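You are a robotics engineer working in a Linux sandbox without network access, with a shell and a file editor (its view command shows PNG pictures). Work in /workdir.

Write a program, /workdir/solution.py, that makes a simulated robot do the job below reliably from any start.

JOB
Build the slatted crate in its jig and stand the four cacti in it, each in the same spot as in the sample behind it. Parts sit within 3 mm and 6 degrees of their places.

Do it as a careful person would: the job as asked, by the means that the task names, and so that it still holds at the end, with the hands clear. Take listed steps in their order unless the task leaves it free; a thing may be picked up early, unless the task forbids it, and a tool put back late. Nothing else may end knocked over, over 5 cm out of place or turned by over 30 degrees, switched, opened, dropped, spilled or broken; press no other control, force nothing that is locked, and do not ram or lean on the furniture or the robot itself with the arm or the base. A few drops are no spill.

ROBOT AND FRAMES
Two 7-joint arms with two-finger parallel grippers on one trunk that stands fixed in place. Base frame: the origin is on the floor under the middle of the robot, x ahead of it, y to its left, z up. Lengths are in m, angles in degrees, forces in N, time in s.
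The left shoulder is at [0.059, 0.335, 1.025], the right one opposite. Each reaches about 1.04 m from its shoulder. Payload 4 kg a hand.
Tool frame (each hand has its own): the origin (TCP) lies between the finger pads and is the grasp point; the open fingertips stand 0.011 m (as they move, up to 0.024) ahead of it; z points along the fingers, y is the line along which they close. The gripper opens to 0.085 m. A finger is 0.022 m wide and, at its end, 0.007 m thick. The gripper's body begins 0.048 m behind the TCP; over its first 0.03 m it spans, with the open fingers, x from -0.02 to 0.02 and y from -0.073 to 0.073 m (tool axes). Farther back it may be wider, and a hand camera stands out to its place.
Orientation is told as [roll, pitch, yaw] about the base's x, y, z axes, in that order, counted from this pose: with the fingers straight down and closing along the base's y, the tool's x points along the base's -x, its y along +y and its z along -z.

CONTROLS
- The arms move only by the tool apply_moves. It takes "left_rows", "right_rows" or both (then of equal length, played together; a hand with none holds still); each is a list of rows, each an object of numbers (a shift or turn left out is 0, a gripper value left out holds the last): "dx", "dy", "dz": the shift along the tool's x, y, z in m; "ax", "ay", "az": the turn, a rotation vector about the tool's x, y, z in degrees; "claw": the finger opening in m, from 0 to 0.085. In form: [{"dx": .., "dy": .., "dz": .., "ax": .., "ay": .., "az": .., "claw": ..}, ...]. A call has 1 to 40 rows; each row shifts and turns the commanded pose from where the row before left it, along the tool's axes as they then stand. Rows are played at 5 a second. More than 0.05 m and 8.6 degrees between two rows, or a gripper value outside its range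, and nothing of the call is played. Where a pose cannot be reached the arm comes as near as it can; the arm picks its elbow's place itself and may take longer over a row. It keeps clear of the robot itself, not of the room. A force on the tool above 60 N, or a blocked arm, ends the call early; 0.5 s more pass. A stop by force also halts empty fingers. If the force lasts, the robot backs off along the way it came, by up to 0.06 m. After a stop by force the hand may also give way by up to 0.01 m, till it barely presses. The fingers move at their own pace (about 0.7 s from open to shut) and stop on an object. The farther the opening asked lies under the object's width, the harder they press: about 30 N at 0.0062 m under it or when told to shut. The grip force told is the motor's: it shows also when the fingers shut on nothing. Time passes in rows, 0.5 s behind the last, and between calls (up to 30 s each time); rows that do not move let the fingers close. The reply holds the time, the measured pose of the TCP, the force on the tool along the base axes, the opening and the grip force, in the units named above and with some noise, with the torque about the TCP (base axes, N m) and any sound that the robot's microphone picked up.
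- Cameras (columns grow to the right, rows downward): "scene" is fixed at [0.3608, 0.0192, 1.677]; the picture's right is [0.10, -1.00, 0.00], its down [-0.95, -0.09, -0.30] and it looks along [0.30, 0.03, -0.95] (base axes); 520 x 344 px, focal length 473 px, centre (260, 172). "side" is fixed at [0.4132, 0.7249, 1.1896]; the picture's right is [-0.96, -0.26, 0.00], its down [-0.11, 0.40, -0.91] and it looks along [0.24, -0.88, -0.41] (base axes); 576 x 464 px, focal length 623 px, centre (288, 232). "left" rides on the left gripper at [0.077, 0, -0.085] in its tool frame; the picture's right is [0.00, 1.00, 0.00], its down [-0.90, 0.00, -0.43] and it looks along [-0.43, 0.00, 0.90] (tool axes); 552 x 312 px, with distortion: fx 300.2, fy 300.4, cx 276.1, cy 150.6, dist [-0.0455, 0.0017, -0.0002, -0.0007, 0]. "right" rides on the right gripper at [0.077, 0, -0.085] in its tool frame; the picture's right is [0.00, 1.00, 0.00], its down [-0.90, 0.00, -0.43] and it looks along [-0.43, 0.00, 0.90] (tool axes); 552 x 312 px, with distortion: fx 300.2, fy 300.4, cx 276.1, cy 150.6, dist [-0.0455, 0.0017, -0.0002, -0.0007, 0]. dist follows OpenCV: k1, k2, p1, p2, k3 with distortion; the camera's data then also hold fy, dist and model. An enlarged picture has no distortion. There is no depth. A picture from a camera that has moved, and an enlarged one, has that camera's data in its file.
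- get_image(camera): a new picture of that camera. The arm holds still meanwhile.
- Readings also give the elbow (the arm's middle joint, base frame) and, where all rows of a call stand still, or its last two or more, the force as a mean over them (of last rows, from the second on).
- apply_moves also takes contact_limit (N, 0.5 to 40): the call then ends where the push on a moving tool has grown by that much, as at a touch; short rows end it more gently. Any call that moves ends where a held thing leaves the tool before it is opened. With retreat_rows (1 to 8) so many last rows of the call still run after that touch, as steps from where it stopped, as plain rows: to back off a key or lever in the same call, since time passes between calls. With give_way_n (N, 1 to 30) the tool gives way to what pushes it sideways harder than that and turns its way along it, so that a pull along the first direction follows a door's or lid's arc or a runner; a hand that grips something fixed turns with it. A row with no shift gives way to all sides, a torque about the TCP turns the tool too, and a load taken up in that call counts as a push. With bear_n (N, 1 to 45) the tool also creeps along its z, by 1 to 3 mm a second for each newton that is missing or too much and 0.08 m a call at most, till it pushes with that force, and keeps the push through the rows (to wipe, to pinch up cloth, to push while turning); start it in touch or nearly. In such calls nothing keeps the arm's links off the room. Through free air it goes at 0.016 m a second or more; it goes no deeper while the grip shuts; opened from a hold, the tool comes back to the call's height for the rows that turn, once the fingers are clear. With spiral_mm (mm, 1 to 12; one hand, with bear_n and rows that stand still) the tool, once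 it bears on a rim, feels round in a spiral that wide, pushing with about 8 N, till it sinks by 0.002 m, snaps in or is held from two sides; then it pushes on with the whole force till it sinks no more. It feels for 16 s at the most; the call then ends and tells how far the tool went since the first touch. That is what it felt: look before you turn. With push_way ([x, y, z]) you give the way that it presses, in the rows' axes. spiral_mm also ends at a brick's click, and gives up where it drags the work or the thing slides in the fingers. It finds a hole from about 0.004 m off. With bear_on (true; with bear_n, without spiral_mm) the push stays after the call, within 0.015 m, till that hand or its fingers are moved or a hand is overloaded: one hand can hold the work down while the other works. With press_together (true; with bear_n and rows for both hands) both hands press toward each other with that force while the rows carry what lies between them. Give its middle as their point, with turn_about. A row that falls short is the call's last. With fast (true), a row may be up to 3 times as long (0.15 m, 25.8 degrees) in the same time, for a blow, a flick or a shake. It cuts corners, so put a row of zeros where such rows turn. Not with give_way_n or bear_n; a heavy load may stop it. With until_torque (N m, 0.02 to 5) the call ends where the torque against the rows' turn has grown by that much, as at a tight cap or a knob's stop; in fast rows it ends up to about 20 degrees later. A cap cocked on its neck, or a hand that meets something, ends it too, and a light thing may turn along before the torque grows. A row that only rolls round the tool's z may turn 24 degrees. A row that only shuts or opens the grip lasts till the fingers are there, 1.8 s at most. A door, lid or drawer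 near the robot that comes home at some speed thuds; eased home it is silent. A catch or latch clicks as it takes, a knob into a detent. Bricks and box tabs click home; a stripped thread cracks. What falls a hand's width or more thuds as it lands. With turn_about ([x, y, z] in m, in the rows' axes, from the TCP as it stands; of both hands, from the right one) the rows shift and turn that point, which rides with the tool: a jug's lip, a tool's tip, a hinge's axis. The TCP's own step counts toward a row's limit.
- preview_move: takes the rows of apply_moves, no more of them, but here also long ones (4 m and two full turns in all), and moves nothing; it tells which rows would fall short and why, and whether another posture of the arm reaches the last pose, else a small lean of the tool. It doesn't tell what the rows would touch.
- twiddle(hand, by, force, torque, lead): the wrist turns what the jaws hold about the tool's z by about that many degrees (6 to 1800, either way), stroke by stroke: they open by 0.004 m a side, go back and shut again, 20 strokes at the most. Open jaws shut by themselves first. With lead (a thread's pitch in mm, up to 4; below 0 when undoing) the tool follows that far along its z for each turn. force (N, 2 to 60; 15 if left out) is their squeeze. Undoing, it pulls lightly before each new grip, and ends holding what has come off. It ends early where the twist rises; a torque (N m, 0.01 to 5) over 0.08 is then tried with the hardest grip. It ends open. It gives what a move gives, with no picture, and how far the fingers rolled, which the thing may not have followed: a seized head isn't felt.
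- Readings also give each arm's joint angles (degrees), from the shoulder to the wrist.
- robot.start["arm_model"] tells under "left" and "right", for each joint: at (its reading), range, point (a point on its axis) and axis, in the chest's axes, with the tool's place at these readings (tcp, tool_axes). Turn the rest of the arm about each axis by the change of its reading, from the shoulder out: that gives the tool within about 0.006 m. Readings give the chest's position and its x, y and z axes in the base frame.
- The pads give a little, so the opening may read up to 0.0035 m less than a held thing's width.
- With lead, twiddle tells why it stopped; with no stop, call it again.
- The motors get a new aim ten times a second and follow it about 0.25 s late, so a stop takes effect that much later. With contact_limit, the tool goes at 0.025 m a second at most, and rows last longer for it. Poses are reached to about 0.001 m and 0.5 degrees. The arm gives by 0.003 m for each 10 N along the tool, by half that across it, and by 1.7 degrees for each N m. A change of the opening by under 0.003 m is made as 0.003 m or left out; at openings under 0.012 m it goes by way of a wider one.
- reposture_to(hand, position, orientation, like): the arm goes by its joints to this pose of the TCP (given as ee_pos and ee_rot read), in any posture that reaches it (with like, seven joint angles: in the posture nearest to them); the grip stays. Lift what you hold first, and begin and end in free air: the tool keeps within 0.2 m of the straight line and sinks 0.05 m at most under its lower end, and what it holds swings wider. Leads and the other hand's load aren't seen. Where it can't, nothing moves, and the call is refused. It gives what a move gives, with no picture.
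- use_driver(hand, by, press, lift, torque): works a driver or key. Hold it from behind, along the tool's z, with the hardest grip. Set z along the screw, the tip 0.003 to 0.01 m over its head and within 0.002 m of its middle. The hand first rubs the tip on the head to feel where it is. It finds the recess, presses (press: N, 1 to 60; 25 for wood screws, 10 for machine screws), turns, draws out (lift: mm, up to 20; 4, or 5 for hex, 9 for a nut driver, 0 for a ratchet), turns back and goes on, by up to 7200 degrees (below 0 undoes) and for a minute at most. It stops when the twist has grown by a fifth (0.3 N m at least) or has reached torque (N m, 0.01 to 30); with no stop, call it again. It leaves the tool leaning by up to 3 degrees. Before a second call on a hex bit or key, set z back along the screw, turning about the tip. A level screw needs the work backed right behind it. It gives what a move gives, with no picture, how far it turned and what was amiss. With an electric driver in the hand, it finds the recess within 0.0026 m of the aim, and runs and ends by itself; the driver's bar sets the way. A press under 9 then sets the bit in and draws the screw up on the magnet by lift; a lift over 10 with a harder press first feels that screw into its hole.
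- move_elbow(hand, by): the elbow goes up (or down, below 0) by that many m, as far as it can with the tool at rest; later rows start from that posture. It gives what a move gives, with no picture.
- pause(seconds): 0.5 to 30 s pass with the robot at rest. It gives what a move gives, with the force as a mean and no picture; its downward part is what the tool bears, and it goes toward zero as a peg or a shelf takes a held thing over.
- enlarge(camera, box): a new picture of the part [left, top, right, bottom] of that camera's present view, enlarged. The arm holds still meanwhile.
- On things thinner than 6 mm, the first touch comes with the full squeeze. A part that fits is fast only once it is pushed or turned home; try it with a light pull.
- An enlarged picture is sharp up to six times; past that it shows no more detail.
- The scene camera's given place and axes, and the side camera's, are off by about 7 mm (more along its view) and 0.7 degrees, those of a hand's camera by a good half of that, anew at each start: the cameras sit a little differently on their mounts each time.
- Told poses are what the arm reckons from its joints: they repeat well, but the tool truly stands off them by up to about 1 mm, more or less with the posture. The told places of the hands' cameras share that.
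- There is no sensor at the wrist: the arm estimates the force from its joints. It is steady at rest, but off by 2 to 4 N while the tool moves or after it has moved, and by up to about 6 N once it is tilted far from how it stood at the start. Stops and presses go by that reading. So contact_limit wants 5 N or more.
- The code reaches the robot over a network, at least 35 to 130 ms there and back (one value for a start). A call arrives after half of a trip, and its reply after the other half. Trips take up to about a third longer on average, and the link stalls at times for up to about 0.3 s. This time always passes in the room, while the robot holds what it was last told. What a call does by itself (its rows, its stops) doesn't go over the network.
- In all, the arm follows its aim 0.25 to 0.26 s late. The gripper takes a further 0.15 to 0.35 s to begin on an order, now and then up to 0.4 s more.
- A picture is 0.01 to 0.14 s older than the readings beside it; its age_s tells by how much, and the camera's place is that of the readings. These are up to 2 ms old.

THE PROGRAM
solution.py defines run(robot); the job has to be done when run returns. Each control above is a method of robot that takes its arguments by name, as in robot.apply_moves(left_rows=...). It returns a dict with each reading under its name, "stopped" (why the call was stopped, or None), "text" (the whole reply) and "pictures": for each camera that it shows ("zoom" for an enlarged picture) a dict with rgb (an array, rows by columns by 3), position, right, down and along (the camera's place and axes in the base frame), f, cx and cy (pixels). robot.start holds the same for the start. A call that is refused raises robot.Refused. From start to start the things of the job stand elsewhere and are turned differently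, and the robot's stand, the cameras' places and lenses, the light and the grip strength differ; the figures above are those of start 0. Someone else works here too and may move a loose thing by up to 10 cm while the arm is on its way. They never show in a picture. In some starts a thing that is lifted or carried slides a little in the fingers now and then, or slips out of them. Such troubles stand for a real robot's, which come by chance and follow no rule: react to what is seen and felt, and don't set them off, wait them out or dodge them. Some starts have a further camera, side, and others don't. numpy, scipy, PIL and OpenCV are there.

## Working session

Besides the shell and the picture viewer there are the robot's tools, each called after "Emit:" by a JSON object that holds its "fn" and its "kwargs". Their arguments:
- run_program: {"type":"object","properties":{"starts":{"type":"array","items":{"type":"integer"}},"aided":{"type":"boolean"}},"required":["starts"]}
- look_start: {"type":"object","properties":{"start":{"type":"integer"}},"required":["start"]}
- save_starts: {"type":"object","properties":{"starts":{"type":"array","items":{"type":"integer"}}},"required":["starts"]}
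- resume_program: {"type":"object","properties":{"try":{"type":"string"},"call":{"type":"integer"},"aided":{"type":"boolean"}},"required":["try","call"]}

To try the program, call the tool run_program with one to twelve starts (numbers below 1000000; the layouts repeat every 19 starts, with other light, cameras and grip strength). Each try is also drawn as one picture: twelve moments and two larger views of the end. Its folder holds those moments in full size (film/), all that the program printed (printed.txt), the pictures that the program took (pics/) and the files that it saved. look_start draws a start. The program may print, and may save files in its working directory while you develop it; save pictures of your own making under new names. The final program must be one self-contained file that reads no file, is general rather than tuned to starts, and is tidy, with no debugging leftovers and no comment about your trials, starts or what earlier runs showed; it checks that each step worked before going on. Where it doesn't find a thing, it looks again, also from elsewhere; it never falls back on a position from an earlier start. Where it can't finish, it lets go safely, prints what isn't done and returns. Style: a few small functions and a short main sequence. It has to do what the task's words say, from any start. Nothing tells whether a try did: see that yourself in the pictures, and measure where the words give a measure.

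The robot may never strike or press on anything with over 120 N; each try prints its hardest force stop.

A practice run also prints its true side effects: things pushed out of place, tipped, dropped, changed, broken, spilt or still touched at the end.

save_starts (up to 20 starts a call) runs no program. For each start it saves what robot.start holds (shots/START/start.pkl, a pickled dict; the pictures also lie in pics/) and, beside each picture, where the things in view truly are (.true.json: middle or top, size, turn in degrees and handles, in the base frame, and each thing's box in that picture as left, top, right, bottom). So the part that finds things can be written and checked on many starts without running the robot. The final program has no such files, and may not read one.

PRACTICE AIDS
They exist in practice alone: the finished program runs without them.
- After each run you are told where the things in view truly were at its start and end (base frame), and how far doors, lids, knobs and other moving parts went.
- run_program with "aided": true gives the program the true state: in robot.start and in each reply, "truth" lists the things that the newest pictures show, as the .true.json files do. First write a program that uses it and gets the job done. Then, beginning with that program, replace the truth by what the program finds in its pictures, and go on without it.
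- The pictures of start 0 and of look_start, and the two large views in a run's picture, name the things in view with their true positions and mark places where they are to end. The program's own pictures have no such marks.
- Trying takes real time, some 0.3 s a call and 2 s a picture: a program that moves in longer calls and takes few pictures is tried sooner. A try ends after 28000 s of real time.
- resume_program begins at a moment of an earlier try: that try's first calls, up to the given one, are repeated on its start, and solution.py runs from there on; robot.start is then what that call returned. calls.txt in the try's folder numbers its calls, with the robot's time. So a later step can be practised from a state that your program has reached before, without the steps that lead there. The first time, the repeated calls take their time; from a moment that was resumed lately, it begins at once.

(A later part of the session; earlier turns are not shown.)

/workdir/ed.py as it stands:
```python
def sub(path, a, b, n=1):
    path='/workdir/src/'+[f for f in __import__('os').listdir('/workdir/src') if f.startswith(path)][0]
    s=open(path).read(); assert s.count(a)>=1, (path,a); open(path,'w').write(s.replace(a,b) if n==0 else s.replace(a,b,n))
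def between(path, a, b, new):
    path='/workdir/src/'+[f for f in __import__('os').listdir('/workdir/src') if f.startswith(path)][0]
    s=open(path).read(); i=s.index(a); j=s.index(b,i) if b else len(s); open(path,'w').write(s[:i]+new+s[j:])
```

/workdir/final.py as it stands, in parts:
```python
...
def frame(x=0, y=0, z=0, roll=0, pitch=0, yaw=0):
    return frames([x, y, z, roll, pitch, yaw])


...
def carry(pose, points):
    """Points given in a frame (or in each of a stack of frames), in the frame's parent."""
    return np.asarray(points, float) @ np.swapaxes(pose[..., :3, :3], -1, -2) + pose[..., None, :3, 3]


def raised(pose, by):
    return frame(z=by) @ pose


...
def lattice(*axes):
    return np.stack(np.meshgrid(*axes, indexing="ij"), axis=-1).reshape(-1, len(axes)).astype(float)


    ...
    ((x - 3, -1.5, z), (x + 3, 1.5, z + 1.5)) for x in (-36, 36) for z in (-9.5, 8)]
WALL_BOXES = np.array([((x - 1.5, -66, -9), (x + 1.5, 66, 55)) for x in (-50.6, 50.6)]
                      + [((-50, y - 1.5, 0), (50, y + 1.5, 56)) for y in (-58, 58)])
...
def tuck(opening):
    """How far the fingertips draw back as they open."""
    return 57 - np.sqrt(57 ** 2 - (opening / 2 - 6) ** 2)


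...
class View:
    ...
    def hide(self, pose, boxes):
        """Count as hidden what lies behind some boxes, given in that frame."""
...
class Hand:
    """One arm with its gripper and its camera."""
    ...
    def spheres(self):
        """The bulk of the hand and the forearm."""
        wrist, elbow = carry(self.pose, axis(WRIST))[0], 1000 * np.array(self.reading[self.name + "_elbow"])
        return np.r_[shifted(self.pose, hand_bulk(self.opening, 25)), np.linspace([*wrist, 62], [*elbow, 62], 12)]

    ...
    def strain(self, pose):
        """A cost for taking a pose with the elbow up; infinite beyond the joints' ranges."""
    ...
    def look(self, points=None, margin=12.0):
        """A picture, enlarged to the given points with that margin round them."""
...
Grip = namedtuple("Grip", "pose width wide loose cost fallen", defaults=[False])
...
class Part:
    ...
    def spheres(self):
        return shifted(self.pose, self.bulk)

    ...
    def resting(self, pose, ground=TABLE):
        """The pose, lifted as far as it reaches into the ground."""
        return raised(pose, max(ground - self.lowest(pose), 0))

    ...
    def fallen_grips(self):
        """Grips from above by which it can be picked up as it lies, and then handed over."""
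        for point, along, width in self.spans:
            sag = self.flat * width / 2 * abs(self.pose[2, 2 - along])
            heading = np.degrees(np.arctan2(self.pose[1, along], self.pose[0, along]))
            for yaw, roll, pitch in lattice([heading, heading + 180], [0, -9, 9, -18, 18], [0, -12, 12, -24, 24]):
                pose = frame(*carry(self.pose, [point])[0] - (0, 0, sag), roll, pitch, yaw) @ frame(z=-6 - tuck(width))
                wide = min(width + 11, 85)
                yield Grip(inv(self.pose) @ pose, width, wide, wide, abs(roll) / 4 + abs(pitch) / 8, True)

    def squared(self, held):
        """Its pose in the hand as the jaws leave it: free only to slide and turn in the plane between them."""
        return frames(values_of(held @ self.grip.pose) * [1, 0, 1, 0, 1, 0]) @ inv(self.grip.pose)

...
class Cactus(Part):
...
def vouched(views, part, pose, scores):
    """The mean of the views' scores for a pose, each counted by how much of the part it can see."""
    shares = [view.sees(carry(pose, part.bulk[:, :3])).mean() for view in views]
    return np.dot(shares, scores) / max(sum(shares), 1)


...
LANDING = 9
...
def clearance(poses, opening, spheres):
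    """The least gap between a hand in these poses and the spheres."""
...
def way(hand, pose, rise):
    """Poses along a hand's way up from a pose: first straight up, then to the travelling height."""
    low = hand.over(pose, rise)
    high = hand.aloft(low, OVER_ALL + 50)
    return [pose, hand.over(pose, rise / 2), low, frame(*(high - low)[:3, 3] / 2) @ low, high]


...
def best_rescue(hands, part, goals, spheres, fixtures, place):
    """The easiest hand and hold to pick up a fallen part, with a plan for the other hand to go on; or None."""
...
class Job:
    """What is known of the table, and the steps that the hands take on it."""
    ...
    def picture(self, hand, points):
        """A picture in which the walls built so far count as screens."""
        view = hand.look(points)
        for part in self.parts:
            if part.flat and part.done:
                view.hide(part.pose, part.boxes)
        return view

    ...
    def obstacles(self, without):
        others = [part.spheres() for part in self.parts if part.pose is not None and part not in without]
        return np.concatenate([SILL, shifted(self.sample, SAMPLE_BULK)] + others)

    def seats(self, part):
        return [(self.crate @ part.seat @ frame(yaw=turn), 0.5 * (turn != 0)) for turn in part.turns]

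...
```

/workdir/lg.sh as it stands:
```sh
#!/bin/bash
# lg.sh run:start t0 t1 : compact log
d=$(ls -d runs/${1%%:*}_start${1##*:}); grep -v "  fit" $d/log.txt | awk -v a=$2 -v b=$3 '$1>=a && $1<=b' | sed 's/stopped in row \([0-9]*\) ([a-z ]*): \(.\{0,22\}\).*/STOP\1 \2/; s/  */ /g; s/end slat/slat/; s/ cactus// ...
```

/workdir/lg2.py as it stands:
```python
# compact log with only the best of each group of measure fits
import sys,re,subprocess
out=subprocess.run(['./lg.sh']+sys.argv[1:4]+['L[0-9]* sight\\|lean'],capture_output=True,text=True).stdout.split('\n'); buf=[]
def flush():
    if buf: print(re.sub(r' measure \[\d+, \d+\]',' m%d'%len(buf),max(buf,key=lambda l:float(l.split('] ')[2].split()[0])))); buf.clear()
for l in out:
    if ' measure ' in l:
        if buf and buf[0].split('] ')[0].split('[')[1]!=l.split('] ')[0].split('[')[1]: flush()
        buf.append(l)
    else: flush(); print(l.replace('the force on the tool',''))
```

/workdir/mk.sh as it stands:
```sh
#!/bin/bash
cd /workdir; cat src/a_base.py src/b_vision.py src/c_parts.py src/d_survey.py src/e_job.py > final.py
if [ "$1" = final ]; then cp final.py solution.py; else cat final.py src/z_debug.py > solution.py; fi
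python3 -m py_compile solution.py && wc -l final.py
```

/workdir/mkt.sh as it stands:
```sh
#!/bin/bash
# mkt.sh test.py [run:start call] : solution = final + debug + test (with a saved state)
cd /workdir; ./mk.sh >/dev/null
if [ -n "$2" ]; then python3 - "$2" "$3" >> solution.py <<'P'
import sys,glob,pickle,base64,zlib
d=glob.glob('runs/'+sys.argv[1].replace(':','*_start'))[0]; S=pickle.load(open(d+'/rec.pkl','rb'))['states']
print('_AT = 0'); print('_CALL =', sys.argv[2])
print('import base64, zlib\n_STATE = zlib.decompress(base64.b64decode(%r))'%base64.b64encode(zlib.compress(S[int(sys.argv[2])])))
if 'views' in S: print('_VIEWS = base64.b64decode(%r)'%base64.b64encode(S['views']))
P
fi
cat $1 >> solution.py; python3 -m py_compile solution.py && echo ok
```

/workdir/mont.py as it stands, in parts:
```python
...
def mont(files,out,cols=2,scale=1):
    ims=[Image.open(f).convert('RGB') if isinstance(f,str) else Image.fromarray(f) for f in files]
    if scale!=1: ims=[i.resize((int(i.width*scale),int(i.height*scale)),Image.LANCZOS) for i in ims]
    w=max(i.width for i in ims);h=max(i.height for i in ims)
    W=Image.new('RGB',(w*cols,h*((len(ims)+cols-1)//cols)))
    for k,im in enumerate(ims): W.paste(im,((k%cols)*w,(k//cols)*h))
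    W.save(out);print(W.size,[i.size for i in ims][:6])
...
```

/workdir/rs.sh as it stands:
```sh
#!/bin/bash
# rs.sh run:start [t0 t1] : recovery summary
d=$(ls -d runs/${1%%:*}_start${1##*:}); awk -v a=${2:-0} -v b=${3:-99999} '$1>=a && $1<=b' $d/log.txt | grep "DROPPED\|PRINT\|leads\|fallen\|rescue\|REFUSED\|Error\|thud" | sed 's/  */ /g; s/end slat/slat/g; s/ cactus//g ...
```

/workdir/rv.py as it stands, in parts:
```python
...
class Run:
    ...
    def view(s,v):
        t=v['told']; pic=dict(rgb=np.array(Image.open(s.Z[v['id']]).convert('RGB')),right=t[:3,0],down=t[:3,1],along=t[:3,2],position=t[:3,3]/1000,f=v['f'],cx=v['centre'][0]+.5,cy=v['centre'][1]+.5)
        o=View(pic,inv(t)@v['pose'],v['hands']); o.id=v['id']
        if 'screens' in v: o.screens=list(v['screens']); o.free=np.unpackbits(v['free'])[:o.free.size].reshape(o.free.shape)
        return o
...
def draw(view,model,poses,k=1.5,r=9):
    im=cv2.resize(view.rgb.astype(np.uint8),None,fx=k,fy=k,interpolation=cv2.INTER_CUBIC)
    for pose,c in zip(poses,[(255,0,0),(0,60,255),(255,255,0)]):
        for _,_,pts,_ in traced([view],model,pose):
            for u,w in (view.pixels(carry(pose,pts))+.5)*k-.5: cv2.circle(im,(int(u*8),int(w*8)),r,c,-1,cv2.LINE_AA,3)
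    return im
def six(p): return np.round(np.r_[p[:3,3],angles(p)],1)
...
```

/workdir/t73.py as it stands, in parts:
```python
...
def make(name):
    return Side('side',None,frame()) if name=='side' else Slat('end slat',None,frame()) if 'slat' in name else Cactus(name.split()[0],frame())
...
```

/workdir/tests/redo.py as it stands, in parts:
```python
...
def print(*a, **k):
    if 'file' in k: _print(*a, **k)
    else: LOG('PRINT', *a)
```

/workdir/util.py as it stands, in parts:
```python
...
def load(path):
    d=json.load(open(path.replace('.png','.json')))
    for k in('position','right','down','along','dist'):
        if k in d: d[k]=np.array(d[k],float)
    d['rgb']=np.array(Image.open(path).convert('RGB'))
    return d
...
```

```bash
cd /workdir && ./rs.sh 042:40 | cut -c1-170 | head -70
```

```text
 1596 PRINT slat: there is no room to take it
 1615 leads X0 [('d slat', [0.704, 0.088, 0.74], 110), ('ter', [0.589, 0.046, 0.745], 87)]
 1638 fallen fallen X1 slat [674 -62 762] mid [673 -51 756] tilt 32 true [679 -49 757] tilt 0 0.57
 1638 rescue None
 1638 PRINT slat: there is no room to take it
 1669 leads X2 [('d slat', [0.704, 0.088, 0.74], 110), ('ter', [0.589, 0.046, 0.745], 87)]
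 1693 fallen fallen X3 slat [705 89 736] mid [704 88 739] tilt 112 true [704 88 740] tilt 110 0.88
 1693 rescue None
 1693 PRINT slat: there is no room to take it
 1725 leads X4 [('d slat', [0.704, 0.088, 0.74], 110), ('ter', [0.589, 0.046, 0.745], 87)]
 1748 fallen fallen X5 slat [673 -62 762] mid [682 -52 776] tilt 18 true [679 -49 776] tilt 0 0.42
 1782 fallen fallen X6 slat [704 89 737] mid [704 88 739] tilt 68 true [704 88 740] tilt 110 0.88
 1782 rescue None
 1782 PRINT slat: there is no room to take it
 1814 leads X7 [('d slat', [0.704, 0.088, 0.74], 110), ('ter', [0.589, 0.046, 0.745], 87)]
 1838 fallen fallen X8 slat [706 89 734] mid [704 88 740 ] tilt 67 true [704 88 740] tilt 110 0.88
 1838 rescue None
 1838 PRINT slat: there is no room to take it
 1869 leads X9 [('d slat', [0.704, 0.088, 0.74], 110), ('ter', [0.589, 0.046, 0.745], 87)]
 1892 fallen fallen X10 slat [675 -62 760] mid [680 -51 751] tilt 24 true [679 -49 757] tilt 0 0.63
 1926 fallen fallen X11 slat [707 88 730] mid [704 88 739] tilt 112 true [704 88 740] tilt 110 0.87
 1926 rescue None
 1926 PRINT slat: there is no room to take it
 1958 leads X12 [('d slat', [0.704, 0.088, 0.74], 110), ('ter', [0.589, 0.046, 0.745], 87)]
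 1980 fallen fallen X13 slat [676 -62 760] mid [679 -52 745] tilt 31 true [679 -49 757] tilt 0 0.59
 1980 rescue None
 1980 PRINT slat: there is no room to take it
 2011 leads X14 [('d slat', [0.704, 0.088, 0.74], 110), ('ter', [0.589, 0.046, 0.745], 87)]
 2034 fallen fallen X15 slat [673 -63 763] mid [686 -53 743] tilt 18 true [679 -49 757] tilt 0 0.53
 2068 fallen fallen X16 slat [707 88 730 ] mid [704 88 739] tilt 67 true [704 88 740] tilt 110 0.88
 2068 rescue None
 2068 PRINT slat: there is no room to take it
 2102 leads X17 [('d slat', [0.704, 0.088, 0.74], 110), ('ter', [0.589, 0.046, 0.745], 87)]
 2124 fallen fallen X18 slat [674 -62 760] mid [681 -51 750] tilt 25 true [679 -49 757] tilt 0 0.60
 2159 fallen fallen X19 slat [708 89 726] mid [704 88 739] tilt 68 true [704 88 740] tilt 110 0.88
 2196 fallen fallen X20 slat [696 83 757] mid [703 88 740] tilt 111 true [704 88 740] tilt 110 0.88
 2231 fallen fallen X21 slat [690 -40 746] mid [672 -52 740] tilt 13 true [679 -49 757] tilt 0 0.49
 2265 fallen fallen X22 slat [664 -20 747] mid [672 -33 746] tilt 77 true [679 -49 757] tilt 0 0.41
 2300 fallen fallen X23 slat [673 -16 724 ] mid [652 -8 714] tilt 96 true [679 -49 757] tilt 0 0.45
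 2300 PRINT slat: there is no room to take it
 2334 leads X24 [('d slat', [0.704, 0.088, 0.74], 110), ('ter', [0.589, 0.046, 0.745], 87)]
 2356 fallen fallen X25 slat [675 -62 762] mid [669 -53 745] tilt 13 true [679 -49 757] tilt 0 0.54
 2391 fallen fallen X26 slat [706 90 732] mid [704 88 740] tilt 112 true [704 88 740] tilt 110 0.88
 2427 fallen fallen X27 slat [696 84 759] mid [703 88 740] tilt 111 true [704 88 740] tilt 110 0.88
 2462 fallen fallen X28 slat [686 -30 735] mid [685 -54 746] tilt 7 true [679 -49 757] tilt 0 0.36
 2498 fallen fallen X29 slat [670 -59 755] mid [682 -52 745] tilt 25 true [679 -49 757] tilt 0 0.69
 2498 rescue None
 2498 PRINT slat: there is no room to take it
 2530 leads X30 [('d slat', [0.704, 0.088, 0.74], 110), ('ter', [0.589, 0.046, 0.745], 87)]
 2553 fallen fallen X31 slat [673 -63 762] mid [679 -52 743] tilt 25 true [679 -49 757] tilt 0 0.63
 2588 fallen fallen X32 slat [705 90 734 ] mid [703 88 739] tilt 67 true [704 88 740] tilt 110 0.88
 2623 fallen fallen X33 slat [697 83 757] mid [704 88 740] tilt 69 true [704 88 740] tilt 110 0.87
 2658 fallen fallen X34 slat [671 -60 761] mid [679 -38 755] tilt 78 true [679 -49 757] tilt 0 0.40
 2693 fallen fallen X35 slat [677 -30 756] mid [675 -29 755] tilt 82 true [679 -49 757] tilt 0 0.39
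 2728 fallen fallen X36 slat [679 -52 736] mid [686 -52 741] tilt 17 true [679 -49 757] tilt 0 0.70
 2728 PRINT slat: there is no room to take it
 2759 leads X37 [('d slat', [0.704, 0.088, 0.74], 110), ('ter', [0.589, 0.046, 0.745], 87)]
 2781 fallen fallen X38 slat [674 -62 762] mid [673 -52 742] tilt 20 true [679 -49 757] tilt 0 0.65
 2781 rescue None
 2781 PRINT slat: there is no room to take it
 2812 leads X39 [('d slat', [0.704, 0.088, 0.74], 110), ('ter', [0.589, 0.046, 0.745], 87)]
 2835 fallen fallen X40 slat [672 -62 763] mid [685 -51 739] tilt 16 true [679 -49 757] tilt 0 0.61
 2868 fallen fallen X41 slat [705 89 733] mid [704 88 739] tilt 69 true [704 88 740] tilt 110 0.88
 2904 fallen fallen X42 slat [696 83 757] mid [704 88 740] tilt 67 true [704 88 740] tilt 110 0.89
 2940 fallen fallen X43 slat [671 -28 740] mid [676 -51 732] tilt 10 true [679 -49 757] tilt 0 0.47
 2975 fallen fallen X44 slat [691 -42 739 ] mid [676 -53 742] tilt 12 true [679 -49 757] tilt 0 0.52
 3010 fallen fallen X45 slat [672 -60 759 ] mid [680 -32 747] tilt 83 true [679 -49 757] tilt 0 0.39
 3030 rescue None
 3030 PRINT cluster: there is no room to take it
 3120 leads X46 [('d slat', [0.704, 0.088, 0.74], 110), ('ter', [0.589, 0.046, 0.745], 87)]
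```

```bash
cd /workdir && cat > t80.py <<'E'
# why is there no rescue?  t80.py run:start X(leads with state) X(fit)
from t73 import *
def job_of(blob):
    st=pickle.loads(blob); job=Job.__new__(Job); job.hands=[]
    for d in st['hands']:
        h=Hand.__new__(Hand); h.__dict__.update(d); h.load=None; job.hands.append(h)
    job.hands[0].other,job.hands[1].other=job.hands[::-1]
    job.crate,job.sample,job.fixtures,job.parts=st['crate'],st['sample'],st['fixtures'],[]
    for cls,name,pose,seat,done in st['parts']:
        p=Cactus(name.split()[0],seat) if cls=='Cactus' else globals()[cls](name,pose,seat); p.pose,p.done=pose,done; job.parts.append(p)
    return job
if __name__=='__main__':
    r=Run(sys.argv[1]); X=pickle.load(open(r.d+'/rec.pkl','rb'))['extra']; job=job_of(X[int(sys.argv[2])]['state']); e=X[int(sys.argv[3])]
    part=[p for p in job.parts if p.name==e['name'] and not p.done][0]; part.pose=part.resting(e['pose']); print(six(part.pose),six(job.crate))
    sp=job.obstacles([part]); fx=np.concatenate(job.fixtures); rows=[]
    for hand,hold in itertools.product(job.hands,part.fallen_grips()):
        pose=raised(part.pose@hold.pose,LANDING)
        rows.append((hand.name,hold.width,six(pose),clearance([pose],hold.wide,part.spheres()),hand.strain(pose),clearance(way(hand,pose,30),hold.wide,sp),clearance(way(hand,pose,30),hold.wide,fx)))
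    rows=[x for x in rows if x[4]<np.inf]
    for w in {x[1] for x in rows}:
        for x in sorted([x for x in rows if x[1]==w],key=lambda x:-min(x[3]+2,x[5],x[6]))[:6]: print(x[0],x[1],x[2],np.array(x[3:]))
E
python3 t80.py 042:40 2 3; ./rs.sh 042:40 3100 | cut -c1-170
```

```text
[ 704.1   88.5  739.9  112.1    0.5 -173.6] [678.1   9.7 747.9   0.   -0.   -0. ]
left 80 [702.2  81.3 733.    9.   24.   96.2] [2.25 0.21 2.66 0.12]
left 80 [702.2  81.3 733.   -9.  -24.  -83.8] [2.25 0.21 2.66 0.12]
left 80 [704.9  81.5 732.8   0.   24.   96.2] [4.09 0.   1.62 0.  ]
left 80 [704.9  81.5 732.8   0.  -24.  -83.8] [4.09 0.   1.62 0.  ]
left 80 [701.8  84.7 731.9  -9.  -12.  -83.8] [ 2.02  1.46 -0.85  1.24]
left 80 [701.8  84.7 731.9   9.   12.   96.2] [ 2.02  1.46 -0.85  1.24]
left 19 [ 672.    84.9  739.1    0.   -12.  -173.6] [ 6.55  3.09 -1.5   0.  ]
left 19 [ 672.2   84.   739.2    9.   -12.  -173.6] [ 3.43  0.88 -1.5   0.  ]
left 19 [ 673.5   83.2  739.3   18.     0.  -173.6] [ 1.59  0.   -1.5   0.  ]
left 19 [ 672.3   83.   739.4   18.   -12.  -173.6] [-0.41  0.03 -1.5  -0.41]
left 19 [ 674.7   83.3  739.4   18.    12.  -173.6] [-0.41  0.   -1.5  -0.41]
left 19 [672.   84.9 739.1  -0.   12.    6.4] [ 6.55  3.09 -1.5   0.  ]
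 3120 leads X46 [('d slat', [0.704, 0.088, 0.74], 110), ('ter', [0.589, 0.046, 0.745], 87)]
 3146 fallen fallen X47 cluster [601 49 748] mid [591 46 746 ] tilt 87 true [589 46 745] tilt 87 0.93
 3146 rescue left w 27 [567 38 738 0 0 18 ] meet [621 -104 906 12 -38 -97] [618 -120 927 -13 -38 99] 2.5s
```

```bash
cd /workdir && cat > t81.py <<'E'
# draw recorded fallen fits: t81.py run:start X...
from t73 import *
r=Run(sys.argv[1]); X=pickle.load(open(r.d+'/rec.pkl','rb'))['extra']; ims=[]
for i in sys.argv[2:]:
    e=X[int(i)]; part=make(e['name'])
    for v in e['views']:
        v=r.view(v); v.rgb=v.rgb*(0.6+0.4*v.free[...,None]); ims.append(draw(v,part.shape,[e['pose']],1.1,9))
mont(ims,'v/a.png',3,1)
E
python3 t81.py 042:40 1 3 36
```

```text
(1821, 1038) [(607, 346), (607, 346), (607, 346), (607, 346), (607, 346), (607, 346)]
```

View /workdir/v/a.png

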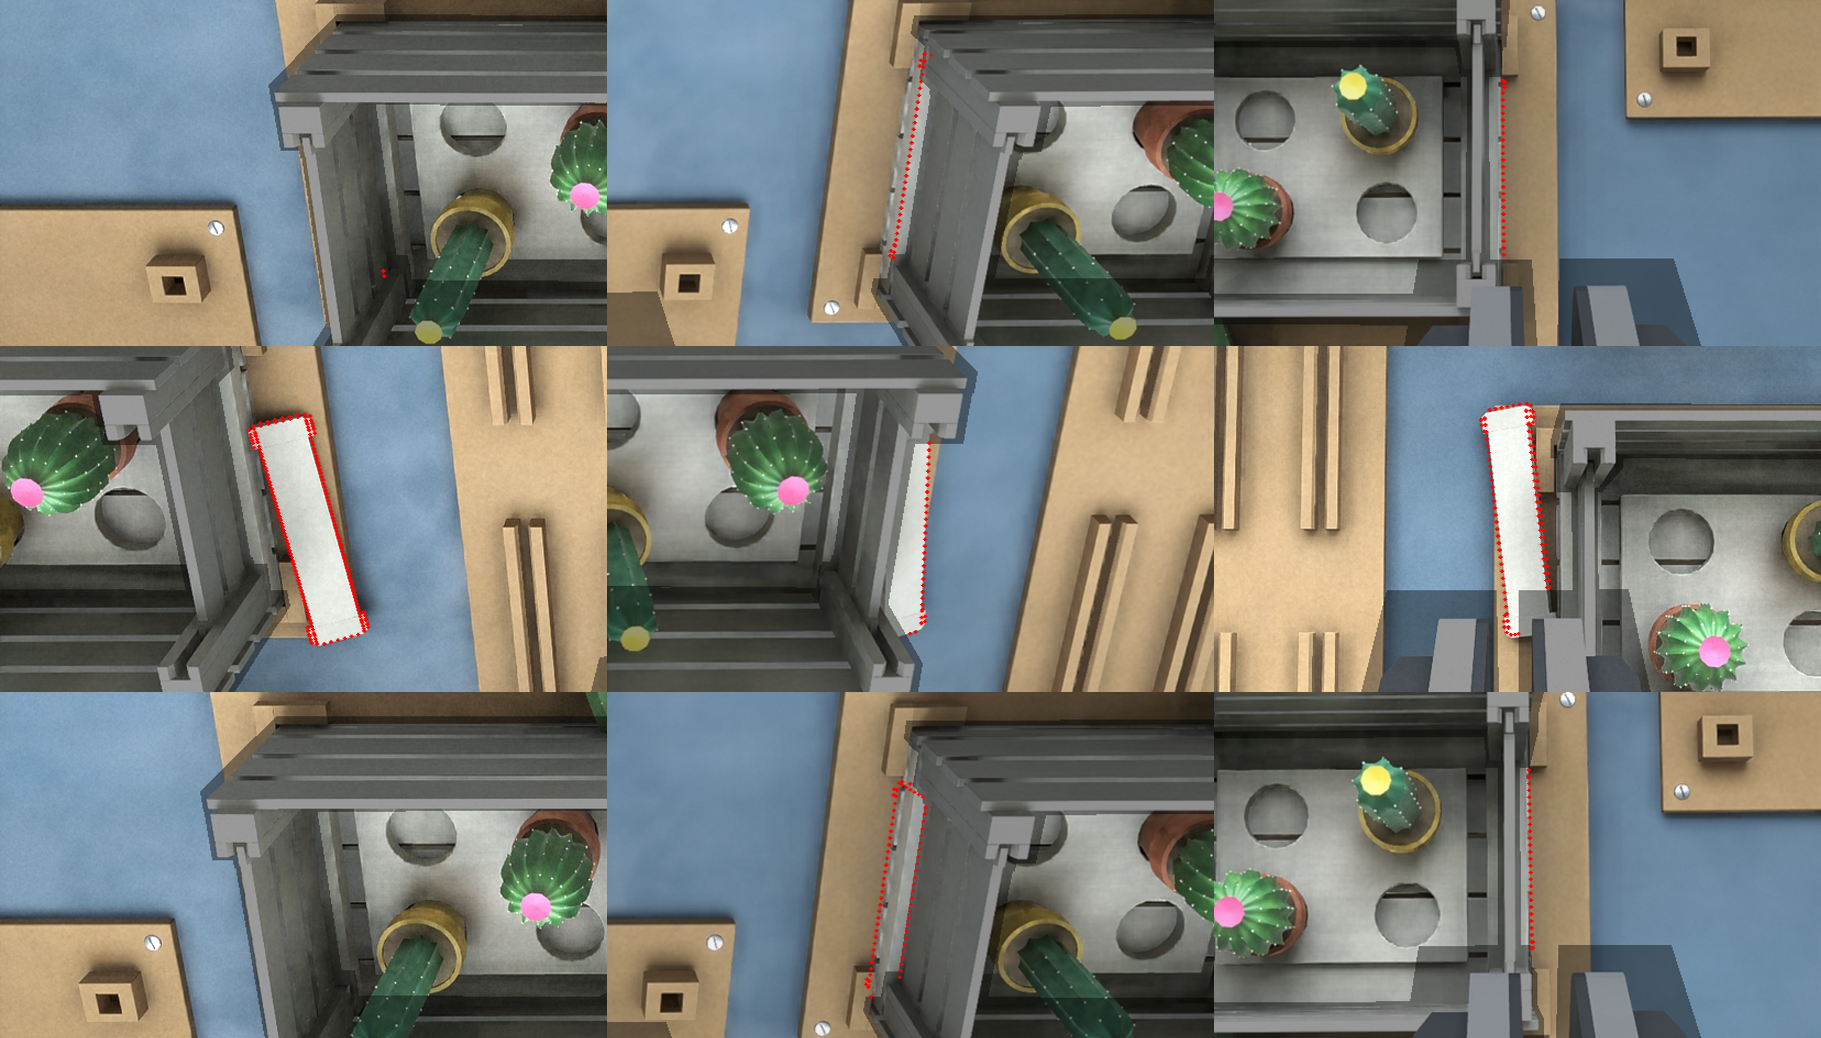

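```bash
cd /workdir && python3 - <<'E'
from ed import *
sub('a','''WALL_BOXES = np.array(''','''BATTEN_BOXES = [((-49, y - 7, -12), (49, y + 7, 0)) for y in (-59, 59)]
WALL_BOXES = np.array(''')
sub('e','''        """A picture in which the walls built so far count as screens."""
        view = hand.look(points)
''','''        """A picture in which the battens and the walls built so far count as screens."""
        view = hand.look(points)
        view.hide(self.crate, BATTEN_BOXES)
''')
sub('d','max(sum(shares), 1)','max(sum(shares), 1.5)')
between('c','''            for yaw, roll, pitch in lattice([heading''','''    def squared''','''            middle, wide = carry(self.pose, [point])[0] - (0, 0, sag), min(width + 11, 85)
            for yaw, roll, pitch, shift in lattice([0, 180], [0, -9, 9, -18, 18], [0, -12, 12, -24, 24], [0, -7, 7]):
                pose = frame(*middle, yaw=heading + yaw) @ frame(shift, 0, 0, roll, pitch) @ frame(z=-6 - tuck(width))
                cost = abs(roll) / 4 + abs(pitch) / 8 + abs(shift) / 2
                yield Grip(inv(self.pose) @ pose, width, wide, wide, cost, True)

''')
E
cat >> t80.py <<'E'
    t=time.time(); R=best_rescue(job.hands,part,job.seats(part),sp,fx,carry(job.crate,[(-60,-130,180)])[0]); print(time.time()-t, R and (R[0].name,R[1].width,six(part.pose@R[1].pose)))
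E
python3 t80.py 042:40 2 3; python3 lg2.py 042:40 3146 3300 | cut -c1-200
```

```text
[ 704.1   88.5  739.9  112.1    0.5 -173.6] [678.1   9.7 747.9   0.   -0.   -0. ]
left 80 [701.   91.6 731.9  -9.  -12.  -83.8] [1.85 1.25 4.04 2.68]
left 80 [701.   91.6 731.9   9.   12.   96.2] [1.85 1.25 4.04 2.68]
left 80 [701.4  88.3 733.    9.   24.   96.2] [1.85 0.15 2.66 2.66]
left 80 [701.4  88.3 733.   -9.  -24.  -83.8] [1.85 0.15 2.66 2.66]
left 80 [704.1  88.5 732.8   0.   24.   96.2] [6.13 0.   8.62 1.63]
left 80 [704.1  88.5 732.8   0.  -24.  -83.8] [6.13 0.   8.62 1.63]
left 19 [742.1  90.8 739.8 -18.    0.    6.4] [ 2.11  0.12 -0.76  2.11]
left 19 [ 742.1   90.8  739.8   18.     0.  -173.6] [ 2.11  0.12 -0.76  2.11]
left 19 [ 672.    84.9  739.1    0.   -12.  -173.6] [ 6.55  3.09 -1.5   0.  ]
left 19 [ 680.4   84.9  739.     9.     0.  -173.6] [ 5.51  0.   -1.5   0.  ]
left 19 [ 672.2   84.   739.2    9.   -12.  -173.6] [ 3.43  0.88 -1.5   0.  ]
left 19 [ 679.1   84.7  739.2    9.   -12.  -173.6] [ 3.43  1.39 -1.5   0.  ]
3.417367696762085 ('left', 80, array([701.4,  88.3, 724. ,   9. ,  24. ,  96.2]))
 3146 fallen fallen X47 cluster [601.3 49.2 748.3] mid [591.2 46.2 746. ] tilt 87 true [589. 46. 745.] tilt 87 0.93
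 3146 state 1949 cluster
 3146 plan cluster 2.6 right [-4.3 -78.6 -157.7] [0 8. -180.6] 19 [660.6 -13.3 738.9] 1.8s
 3146 rescue left w 27 [567.5 38.5 738.1 0 0 18. ] meet [621.7 -104.1 906.7 12.7 -38.6 -97.9] [618. -120.3 927.9 -13.5 -38.4 99.2] 2.5s
 3169 L0 look_ov [1954] cluster d [-1. -0.4 0 0 0 -0.2] 0.88 [550.3 33. 743.6 -48.9 -84.9 -113.3] true [589. 46. 745.] top 761 yaw -133.0 tilt 87
 3169 L1 look_ov [1954] cluster d [0.2 0.1 -1.1 -0.5 1.3 0 ] 0.88 [550.4 33.1 743.4 -61.9 -85.7 -100.3] true [589. 46. 745.] top 761 yaw -133.0 tilt 87
 3174 #1956 l 8 [567.2 38.3 760.8] F [0.0, 0.8, -0.2] w 38.1 g 0.0 
 3176 #1957 l [567.3 38.2 761.1] F [0.2, 0.8, -0.2] w 26.9 g 32.8 
 3210 #1969 r 8 [614.6 -134.6 946. ] F [-1.3, 1.7, -1.5] w 40.8 g 0.1 
 3213 #1970 r [614.6 -134.7 946.1] F [-1.3, 1.8, -1.3] w 18.4 g 33.9 
 3214 #1971 l [619.1 -89.1 924.7] F [-0.6, 1.1, 1.4] w 38.4 g 0.1 
 3242 L4 m3 cluster d [-1.7 -0.6 3.5 -0.8 0.2 1.5] 0.85 [658.6 -11.8 818.6 -0.8 0.5 -176.2] true [661. -13. 856.] top 896 yaw 178.0 tilt 2
 3250 L9 m3 cluster d [0.3 -0.7 0.2 -0.7 0.2 8.3] 0.84 [660.7 -13.8 814.9 0.3 0.2 -169.4] true [663. -14. 852.] top 892 yaw 178.0 tilt 2
 3257 #1995 r 7 [660.2 -12.9 805.1] F [-4.1, 1.4, -1.8] w 18.4 g 34.1 
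 3259 #1996 r 7 [660. -13.1 805.1] F [-3.4, 1.0, -0.1] w 18.4 g 34.1 STOP6  
 3260 #1997 r [661.6 -13.3 804.8] F [-1.0, 0.2, 0.5] w 24.8 g 0.1 
 3265 L14 judge [2000, 2002] cluster d [2.1 -1.1 2.3 -0.1 -1.7 -15.8] 0.82 [658.4 -12.6 741.2 -0.1 -1.7 174.9] true [662. -13. 779.] top 818 yaw 177.0 tilt 0
 3277 real time 1541
```

```bash
cd /workdir && ./mkt.sh tests/redo.py 041:40 1014 && echo "NS=[0]" >> solution.py
```

```text
ok
```

Emit:
{"fn": "resume_program", "kwargs": {"try": "041_start40", "call": 1014, "aided": true}}

```text
start 40: the program ran to its end; ended at 2910 s after 732 calls; force stops 0; side effects: none; picture: runs/043_start40/film.png
truly, at the start (base frame, m): slatted crate side middle [0.726, -0.185, 0.769], turned -90.0 degrees; slatted crate side middle [0.774, -0.185, 0.769], turned -90.0 degrees; eared end slat middle [0.626, 0.231, 0.744], turned -90.0 degrees; eared end slat middle [0.626, 0.195, 0.744], turned -90.0 degrees; eared end slat middle [0.626, 0.159, 0.744], turned -90.0 degrees; eared end slat middle [0.74, 0.231, 0.744], turned -90.0 degrees; eared end slat middle [0.74, 0.195, 0.744], turned -90.0 degrees; eared end slat middle [0.74, 0.159, 0.744], turned -90.0 degrees; big potted barrel cactus middle [0.522, -0.072, 0.76], turned -165.0 degrees; big potted cluster cactus middle [0.744, 0.125, 0.77], turned -147.0 degrees; big potted saguaro cactus middle [0.869, -0.12, 0.777], turned -65.0 degrees; big potted column cactus middle [0.623, -0.227, 0.772], turned 62.0 degrees; dresser cornice middle [0.537, 0.4, 0.739], turned -90.0 degrees; dresser shelf middle [0.601, 0.385, 0.748], turned -90.0 degrees; dresser shelf middle [0.659, 0.385, 0.748], turned -90.0 degrees; plate rack middle [0.74, 0.385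, 0.787], turned -90.0 degrees
truly, at the end (base frame, m): slatted crate side middle [0.632, 0.01, 0.774], turned 90.0 degrees; slatted crate side middle [0.635, 0.048, 0.785], turned -88.0 degrees; eared end slat middle [0.687, -0.058, 0.753], turned -38.0 degrees; eared end slat middle [0.694, -0.04, 0.754], turned -76.0 degrees; eared end slat middle [0.714, -0.032, 0.749], turned -74.0 degrees; eared end slat middle [0.698, 0.09, 0.737], turned 87.0 degrees; eared end slat middle [0.683, 0.07, 0.753], turned 90.0 degrees; eared end slat middle [0.68, 0.047, 0.748], turned 90.0 degrees; big potted barrel cactus middle [0.686, 0.011, 0.758], turned -85.0 degrees; big potted cluster cactus middle [0.585, 0.054, 0.743], turned 109.0 degrees; big potted saguaro cactus middle [0.869, -0.12, 0.777], turned -65.0 degrees; big potted column cactus middle [0.696, -0.014, 0.781], turned 32.0 degrees; dresser cornice middle [0.537, 0.4, 0.739], turned -90.0 degrees; dresser shelf middle [0.601, 0.385, 0.748], turned -90.0 degrees; dresser shelf middle [0.659, 0.385, 0.748], turned -90.0 degrees; plate rack middle [0.74, 0.385, 0.787], turned -90.0 degrees
truly, parts that move: second window handle turns from 0 (shut) to 90 (open) degrees: 0 at the start, 0 to 0 on the way, 0 at the end
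['end n0@1587 FAIL']
```

```bash
cd /workdir; python3 lg2.py 043:40 0 9999 | cut -c1-200 | head -50
```

```text
 1596 state 1024 slat
 1596 plan slat None 0.2s
 1596 plan slat None 0.2s
 1596 plan slat None 0.2s
 1596 PRINT slat: there is no room to take it
 1615 leads X0 [('d slat', [0.704, 0.088, 0.74], 110), ('ter', [0.589, 0.046, 0.745], 87)]
 1640 fallen fallen X1 slat [699.6 89.6 748.3] mid [703.9 88.4 739.9] tilt 113 true [704. 88. 740.] tilt 110 0.89
 1640 state 1061 slat
 1640 plan slat None 0.4s
 1640 plan slat None 0.5s
 1640 plan slat 1.6 right [-111.9 6. 20. ] [0 -15. -0.] 3 [678.1 67.7 795.4] 0.5s
 1640 rescue left w 80 [701.2 88.2 724.1 9. 24. 96.2] meet [624.2 -135.8 922.3 26.9 -39.3 -119. ] [618. -120.3 927.9 -46.2 3.7 173.9] 3.3s
 1659 L0 look_ov [1066] slat d [0.1 0 0 0 0 0.2] 0.90 [704.1 88.4 739.9 -112.7 0.3 6.3] true [704. 88. 740.] top 745 yaw 96.0 tilt 110
 1659 L1 look_ov [1066] slat d [0 0 -0.1 -1.3 0.1 0.1] 0.90 [704.1 88.3 739.8 -114. 0.6 6.4] true [704. 88. 740.] top 745 yaw 96.0 tilt 110
 1664 #1068 l 8 [706.1 97.5 749.5] F [0.6, 1.5, 7.3] w 85.7 g 0.7 
 1666 #1070 l [710.9 99.7 752.6] F [5.9, 2.5, 3.1] w 73.4 g 3.7 
 1668 #1071 l [710.7 99.5 752.3] F [0.4, 1.6, -0.2] w 85.3 g 0.0 
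 1670 #1073 l [711.1 99.1 752.9] F [6.8, 1.3, 0.6] w 73.4 g 4.1 
 1672 #1074 l [711.2 99.3 752.9] F [0.7, 1.9, 0.0] w 85.3 g 0.1 
 1674 PRINT slat: the fingers did not get hold of it
 1698 leads X2 [('d slat', [0.704, 0.088, 0.74], 110), ('ter', [0.589, 0.046, 0.745], 87)]
 1722 fallen fallen X3 slat [700.1 90.4 745.7] mid [704. 88.5 740.2] tilt 68 true [704. 88. 740.] tilt 110 0.90
 1722 state 1112 slat
 1722 plan slat 1.5 right [-69.2 6.5 -190.6] [0 18. -180.] 3 [678.1 67.7 795.4] 0.4s
 1722 rescue left w 80 [700.9 91.6 723.5 -9. -12. -83.8] meet [611.1 -127.2 909.3 -4.2 -42.6 -72.7] [618. -120.3 927.9 -39.6 17.6 -171. ] 2.3s
 1741 L2 look_ov [1117] slat d [0.2 -0.1 0 0 0 0.6] 0.88 [704.1 88.4 740.2 68.2 0 6.8] true [704. 88. 740.] top 745 yaw 96.0 tilt 110
 1741 L3 look_ov [1117] slat d [0 0.1 0 0.7 0.3 -0.1] 0.88 [704.1 88.4 740.2 69. 0.3 6.7] true [704. 88. 740.] top 745 yaw 96.0 tilt 110
 1746 #1119 l 8 [705.1 96.7 748.8] F [0.9, 1.2, 3.7] w 85.3 g 0.3 
 1748 #1121 l [710.9 98.4 751.7] F [8.4, 0.6, 1.2] w 73.4 g 4.7 
 1750 #1122 l [711. 98.3 751.5] F [0.4, 1.4, 0.2] w 85.3 g 0.1 
 1752 #1124 l [710.8 98.1 752.9] F [10.3, 1.1, -0.2] w 74.1 g 4.6 
 1756 PRINT slat: it slipped out of the fingers
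 1756 state 1126 slat
 1756 plan slat 1.0 right [-69.6 5.1 -187.4] [0 15. -180.] 3 [678.1 67.7 795.4] 0.4s
 1756 rescue left w 80 [701. 91.6 723.3 -9. -12. -83.2] meet [612.7 -126.9 909.4 -1.4 -42.8 -76.9] [618. -120.3 927.9 -39.8 17.1 -171.6] 2.0s
 1760 L4 look_ov [1129] slat d [-1.9 0.5 0 0 0 0.7] 0.86 [702.3 89. 740.2 69. 0.3 7.4] true [702. 89. 740.] top 745 yaw 97.0 tilt 110
 1760 L5 look_ov [1129] slat d [-0.1 -0.1 -0.6 2. 0 -0.3] 0.85 [702.2 88.9 739.6 71. 0.1 7.1] true [702. 89. 740.] top 745 yaw 97.0 tilt 110
 1764 #1131 l 8 [704.6 96. 751. ] F [2.5, 1.7, 5.9] w 86.0 g 1.3 
 1767 #1133 l [710. 96.7 754.1] F [10.9, 1.4, -0.2] w 74.1 g 5.9 
 1768 PRINT slat: it slipped out of the fingers
 1768 state 1134 slat
 1768 plan slat 0.9 right [-71.6 4.8 -187.1] [0 15. -180.] 3 [678.1 67.7 795.4] 0.4s
 1768 rescue left w 80 [699.1 92. 722.9 -9. -12. -82.9] meet [612.7 -127. 909.6 -1.4 -43.7 -77.4] [618. -120.3 927.9 -40.9 17. -172. ] 2.2s
 1778 L6 look_ov [1139] slat d [-3.4 2. 0 0 0 0.6] 0.73 [698.8 90.9 739.6 71. 0.1 7.6] true [699. 89. 737.] top 739 yaw 85.0 tilt 90
 1778 L7 look_ov [1139] slat d [0.1 -0.5 -0.5 0.2 -0.1 0 ] 0.74 [698.9 90.4 739.1 71.2 -0.1 7.7] true [699. 89. 737.] top 739 yaw 85.0 tilt 90
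 1782 #1141 l 8 [701.9 98.2 750.5] F [1.7, 1.9, 7.0] w 86.0 g 1.5 
 1784 #1143 l [704.7 99.2 754.4] F [2.7, 3.3, 4.6] w 73.1 g 2.7 
 1786 #1144 l [705. 99.4 754.4] F [0.6, 1.6, -0.4] w 85.3 g 0.0 
 1788 #1146 l [702.8 98.5 755.2] F [0.0, 2.6, 2.7] w 72.8 g 1.3 
 1790 #1147 l [702.2 97.7 752. ] F [-0.2, 0.9, -0.5] w 85.3 g 0.0 
```

```bash
cd /workdir; python3 lg2.py 043:40 1790 9999 | grep -v "plan slat\|state" | cut -c1-190 | head -60
```

```text
 1790 #1147 l [702.2 97.7 752. ] F [-0.2, 0.9, -0.5] w 85.3 g 0.0 
 1791 PRINT slat: the fingers did not get hold of it
 1819 leads X4 [('d slat', [0.698, 0.089, 0.737], 90), ('ter', [0.589, 0.046, 0.745], 87)]
 1844 fallen fallen X5 slat [696.5 89.2 743.6] mid [698.5 88.8 737.3] tilt 99 true [698. 89. 737.] tilt 90 0.89
 1844 rescue None
 1844 PRINT slat: there is no room to take it
 1878 leads X6 [('d slat', [0.698, 0.089, 0.737], 90), ('ter', [0.589, 0.046, 0.745], 87)]
 1902 fallen fallen X7 slat [696.8 88.8 741.6] mid [698. 88.7 738. ] tilt 77 true [698. 89. 737.] tilt 90 0.89
 1902 rescue None
 1902 PRINT slat: there is no room to take it
 1936 leads X8 [('d slat', [0.698, 0.089, 0.737], 90), ('ter', [0.589, 0.046, 0.745], 87)]
 1961 fallen fallen X9 slat [698.7 89.4 737.8] mid [697.8 88.7 738.6] tilt 104 true [698. 89. 737.] tilt 90 0.89
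 1961 rescue None
 1961 PRINT slat: there is no room to take it
 1994 leads X10 [('d slat', [0.698, 0.089, 0.737], 90), ('ter', [0.589, 0.046, 0.745], 87)]
 2019 fallen fallen X11 slat [696.3 89.3 743.2] mid [698.6 88.8 737.1] tilt 96 true [698. 89. 737.] tilt 90 0.87
 2058 fallen fallen X12 slat [969.8 150.1 730.5] mid [971.1 150. 732.9] tilt 102 true [698. 89. 737.] tilt 90 0.13
 2092 fallen fallen X13 slat [670.9 90. 749.6] mid [697.5 88.5 737.5] tilt 90 true [698. 89. 737.] tilt 90 0.89
 2129 fallen fallen X14 slat [751.6 -7.7 820.6] mid [753.1 -6.9 821.2] tilt 86 true [679. -49. 795.] tilt 0 0.29
 2162 fallen fallen X15 slat [786.8 15.6 774.6] mid [801.9 48.1 801.7] tilt 63 true [679. 67. 776.] tilt 0 0.36
 2198 fallen fallen X16 slat [771.7 7.4 795.3] mid [792.9 17.2 811. ] tilt 9 true [679. 67. 776.] tilt 0 0.32
 2198 rescue None
 2198 PRINT slat: there is no room to take it
 2232 leads X17 [('d slat', [0.698, 0.089, 0.737], 90), ('ter', [0.589, 0.046, 0.745], 87)]
 2256 fallen fallen X18 slat [694.3 89.5 745.1] mid [698.7 89. 736.7] tilt 101 true [698. 89. 737.] tilt 90 0.89
 2292 fallen fallen X19 slat [791.7 -210.1 744.3] mid [793.9 -223.1 742.8] tilt 32 true [679. -49. 757.] tilt 0 0.39
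 2332 fallen fallen X20 slat [964.4 144.9 740.8] mid [990.6 143.3 772.2] tilt 31 true [698. 89. 737.] tilt 90 0.15
 2369 fallen fallen X21 slat [678. 55.7 746.2] mid [674.6 51.4 748.4] tilt 25 true [679. 67. 757.] tilt 0 0.39
 2404 fallen fallen X22 slat [671.7 66. 774. ] mid [694.8 87.9 748. ] tilt 79 true [698. 89. 737.] tilt 90 0.59
 2404 rescue None
 2404 PRINT slat: there is no room to take it
 2439 leads X23 [('d slat', [0.698, 0.089, 0.737], 90), ('ter', [0.589, 0.046, 0.745], 87)]
 2463 fallen fallen X24 slat [696.9 89.8 743.5] mid [698.2 88.8 737.2] tilt 84 true [698. 89. 737.] tilt 90 0.87
 2499 fallen fallen X25 slat [675.6 88.9 729.9] mid [697.1 88.8 738. ] tilt 89 true [698. 89. 737.] tilt 90 0.90
 2536 fallen fallen X26 slat [721.2 90.8 737.5] mid [698.3 88.9 737.5] tilt 101 true [698. 89. 737.] tilt 90 0.91
 2572 fallen fallen X27 slat [755.6 -16.3 810.6] mid [730.1 -29.5 799.4] tilt 4 true [679. -49. 795.] tilt 0 0.48
 2607 fallen fallen X28 slat [777.7 0.6 782.8] mid [780.4 -1.8 783.9] tilt 43 true [679. -49. 776.] tilt 0 0.31
 2644 fallen fallen X29 slat [675.4 56.4 749. ] mid [669.3 52.2 758.9] tilt 78 true [679. 67. 757.] tilt 0 0.37
 2665 L8 look_ov [1615] slat d [0 0.6 0 0 0 -0.1] 0.68 [729.5 -29.5 799.4 -3.5 -0.6 90.1] true [679. -49. 795.] top 805 yaw -90.0 tilt 0
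 2669 #1617 r 8 [727.4 -30.2 823.8] F [-1.3, 2.2, -0.9] w 13.9 g 0.0 
 2670 #1618 r [727.4 -30.2 824.1] F [-1.6, 2.0, -0.7] w 3.1 g 28.3 
 2680 MOVED big potted cluster [589. 47. 745.] [586. 54. 744.] tilt 88
 2693 L34 m35 slat d [-3.1 -0.1 -5.9 0 -6.6 0 ] 0.51 [703.6 67.9 814. 0.1 -4.5 0 ] true [698. 89. 737.] top 739 yaw -67.0 tilt 90
 2703 L55 m35 slat d [1. -0.1 7.3 0 -1.6 0 ] 0.54 [684.8 69.5 829.7 -0.1 1.6 0.1] true [682. 65. 760.] top 782 yaw -90.0 tilt 50
 2711 L87 m3 slat d [-6.9 0.1 -9.4 0 -1.6 0 ] 0.53 [689.2 66. 815.9 0 -9.4 -0.1] true [680. 70. 752.] top 754 yaw -94.0 tilt 90
 2716 L92 m3 slat d [-4.5 0.2 1.9 0 -4.1 0 ] 0.54 [684.9 66.5 826.1 0.1 -6.9 -0.4] true [680. 69. 751.] top 756 yaw -151.0 tilt 90
 2720 L117 m35 slat d [4.8 0 -1. 0 7.2 0 ] 0.74 [697. 70.8 824. -0.1 3.7 0 ] true [698. 90. 737.] top 739 yaw 87.0 tilt 90
 2720 PRINT slat: it has turned too far in the fingers
 2734 #1654 r 6 [646.3 8.9 814.2] F [-2.3, -0.6, 0.3] w 2.7 g 29.2 STOP5  
 2735 #1655 r [647.5 8.2 814.2] F [-2.6, 0.8, -0.6] w 12.9 g 0.1 
 2737 PRINT slat: there is no room to take it
 2765 leads X30 [('crate side', [0.632, 0.01, 0.774], 5), ('crate side', [0.635, 0.048, 0.785], 11), ('d slat', [0.687, -0.058, 0.753], 88), ('d end slat', [0.694, -0.04,
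 2790 fallen fallen X31 slat [694.8 88.6 733.5] mid [698.2 89.3 736.9] tilt 86 true [698. 90. 737.] tilt 90 0.75
 2826 fallen fallen X32 slat [673.6 94.3 752.2] mid [697.4 89. 737.4] tilt 85 true [698. 90. 737.] tilt 90 0.76
 2863 fallen fallen X33 slat [794.4 -212.9 740.1] mid [796.4 -212.2 742.8] tilt 54 true [687. -58. 753.] tilt 88 0.23
 2895 fallen fallen X34 slat [653.9 12.6 765.1] mid [648.3 24.9 782.6] tilt 0 true [680. 47. 748.] tilt 94 0.58
 2910 real time 1293
```

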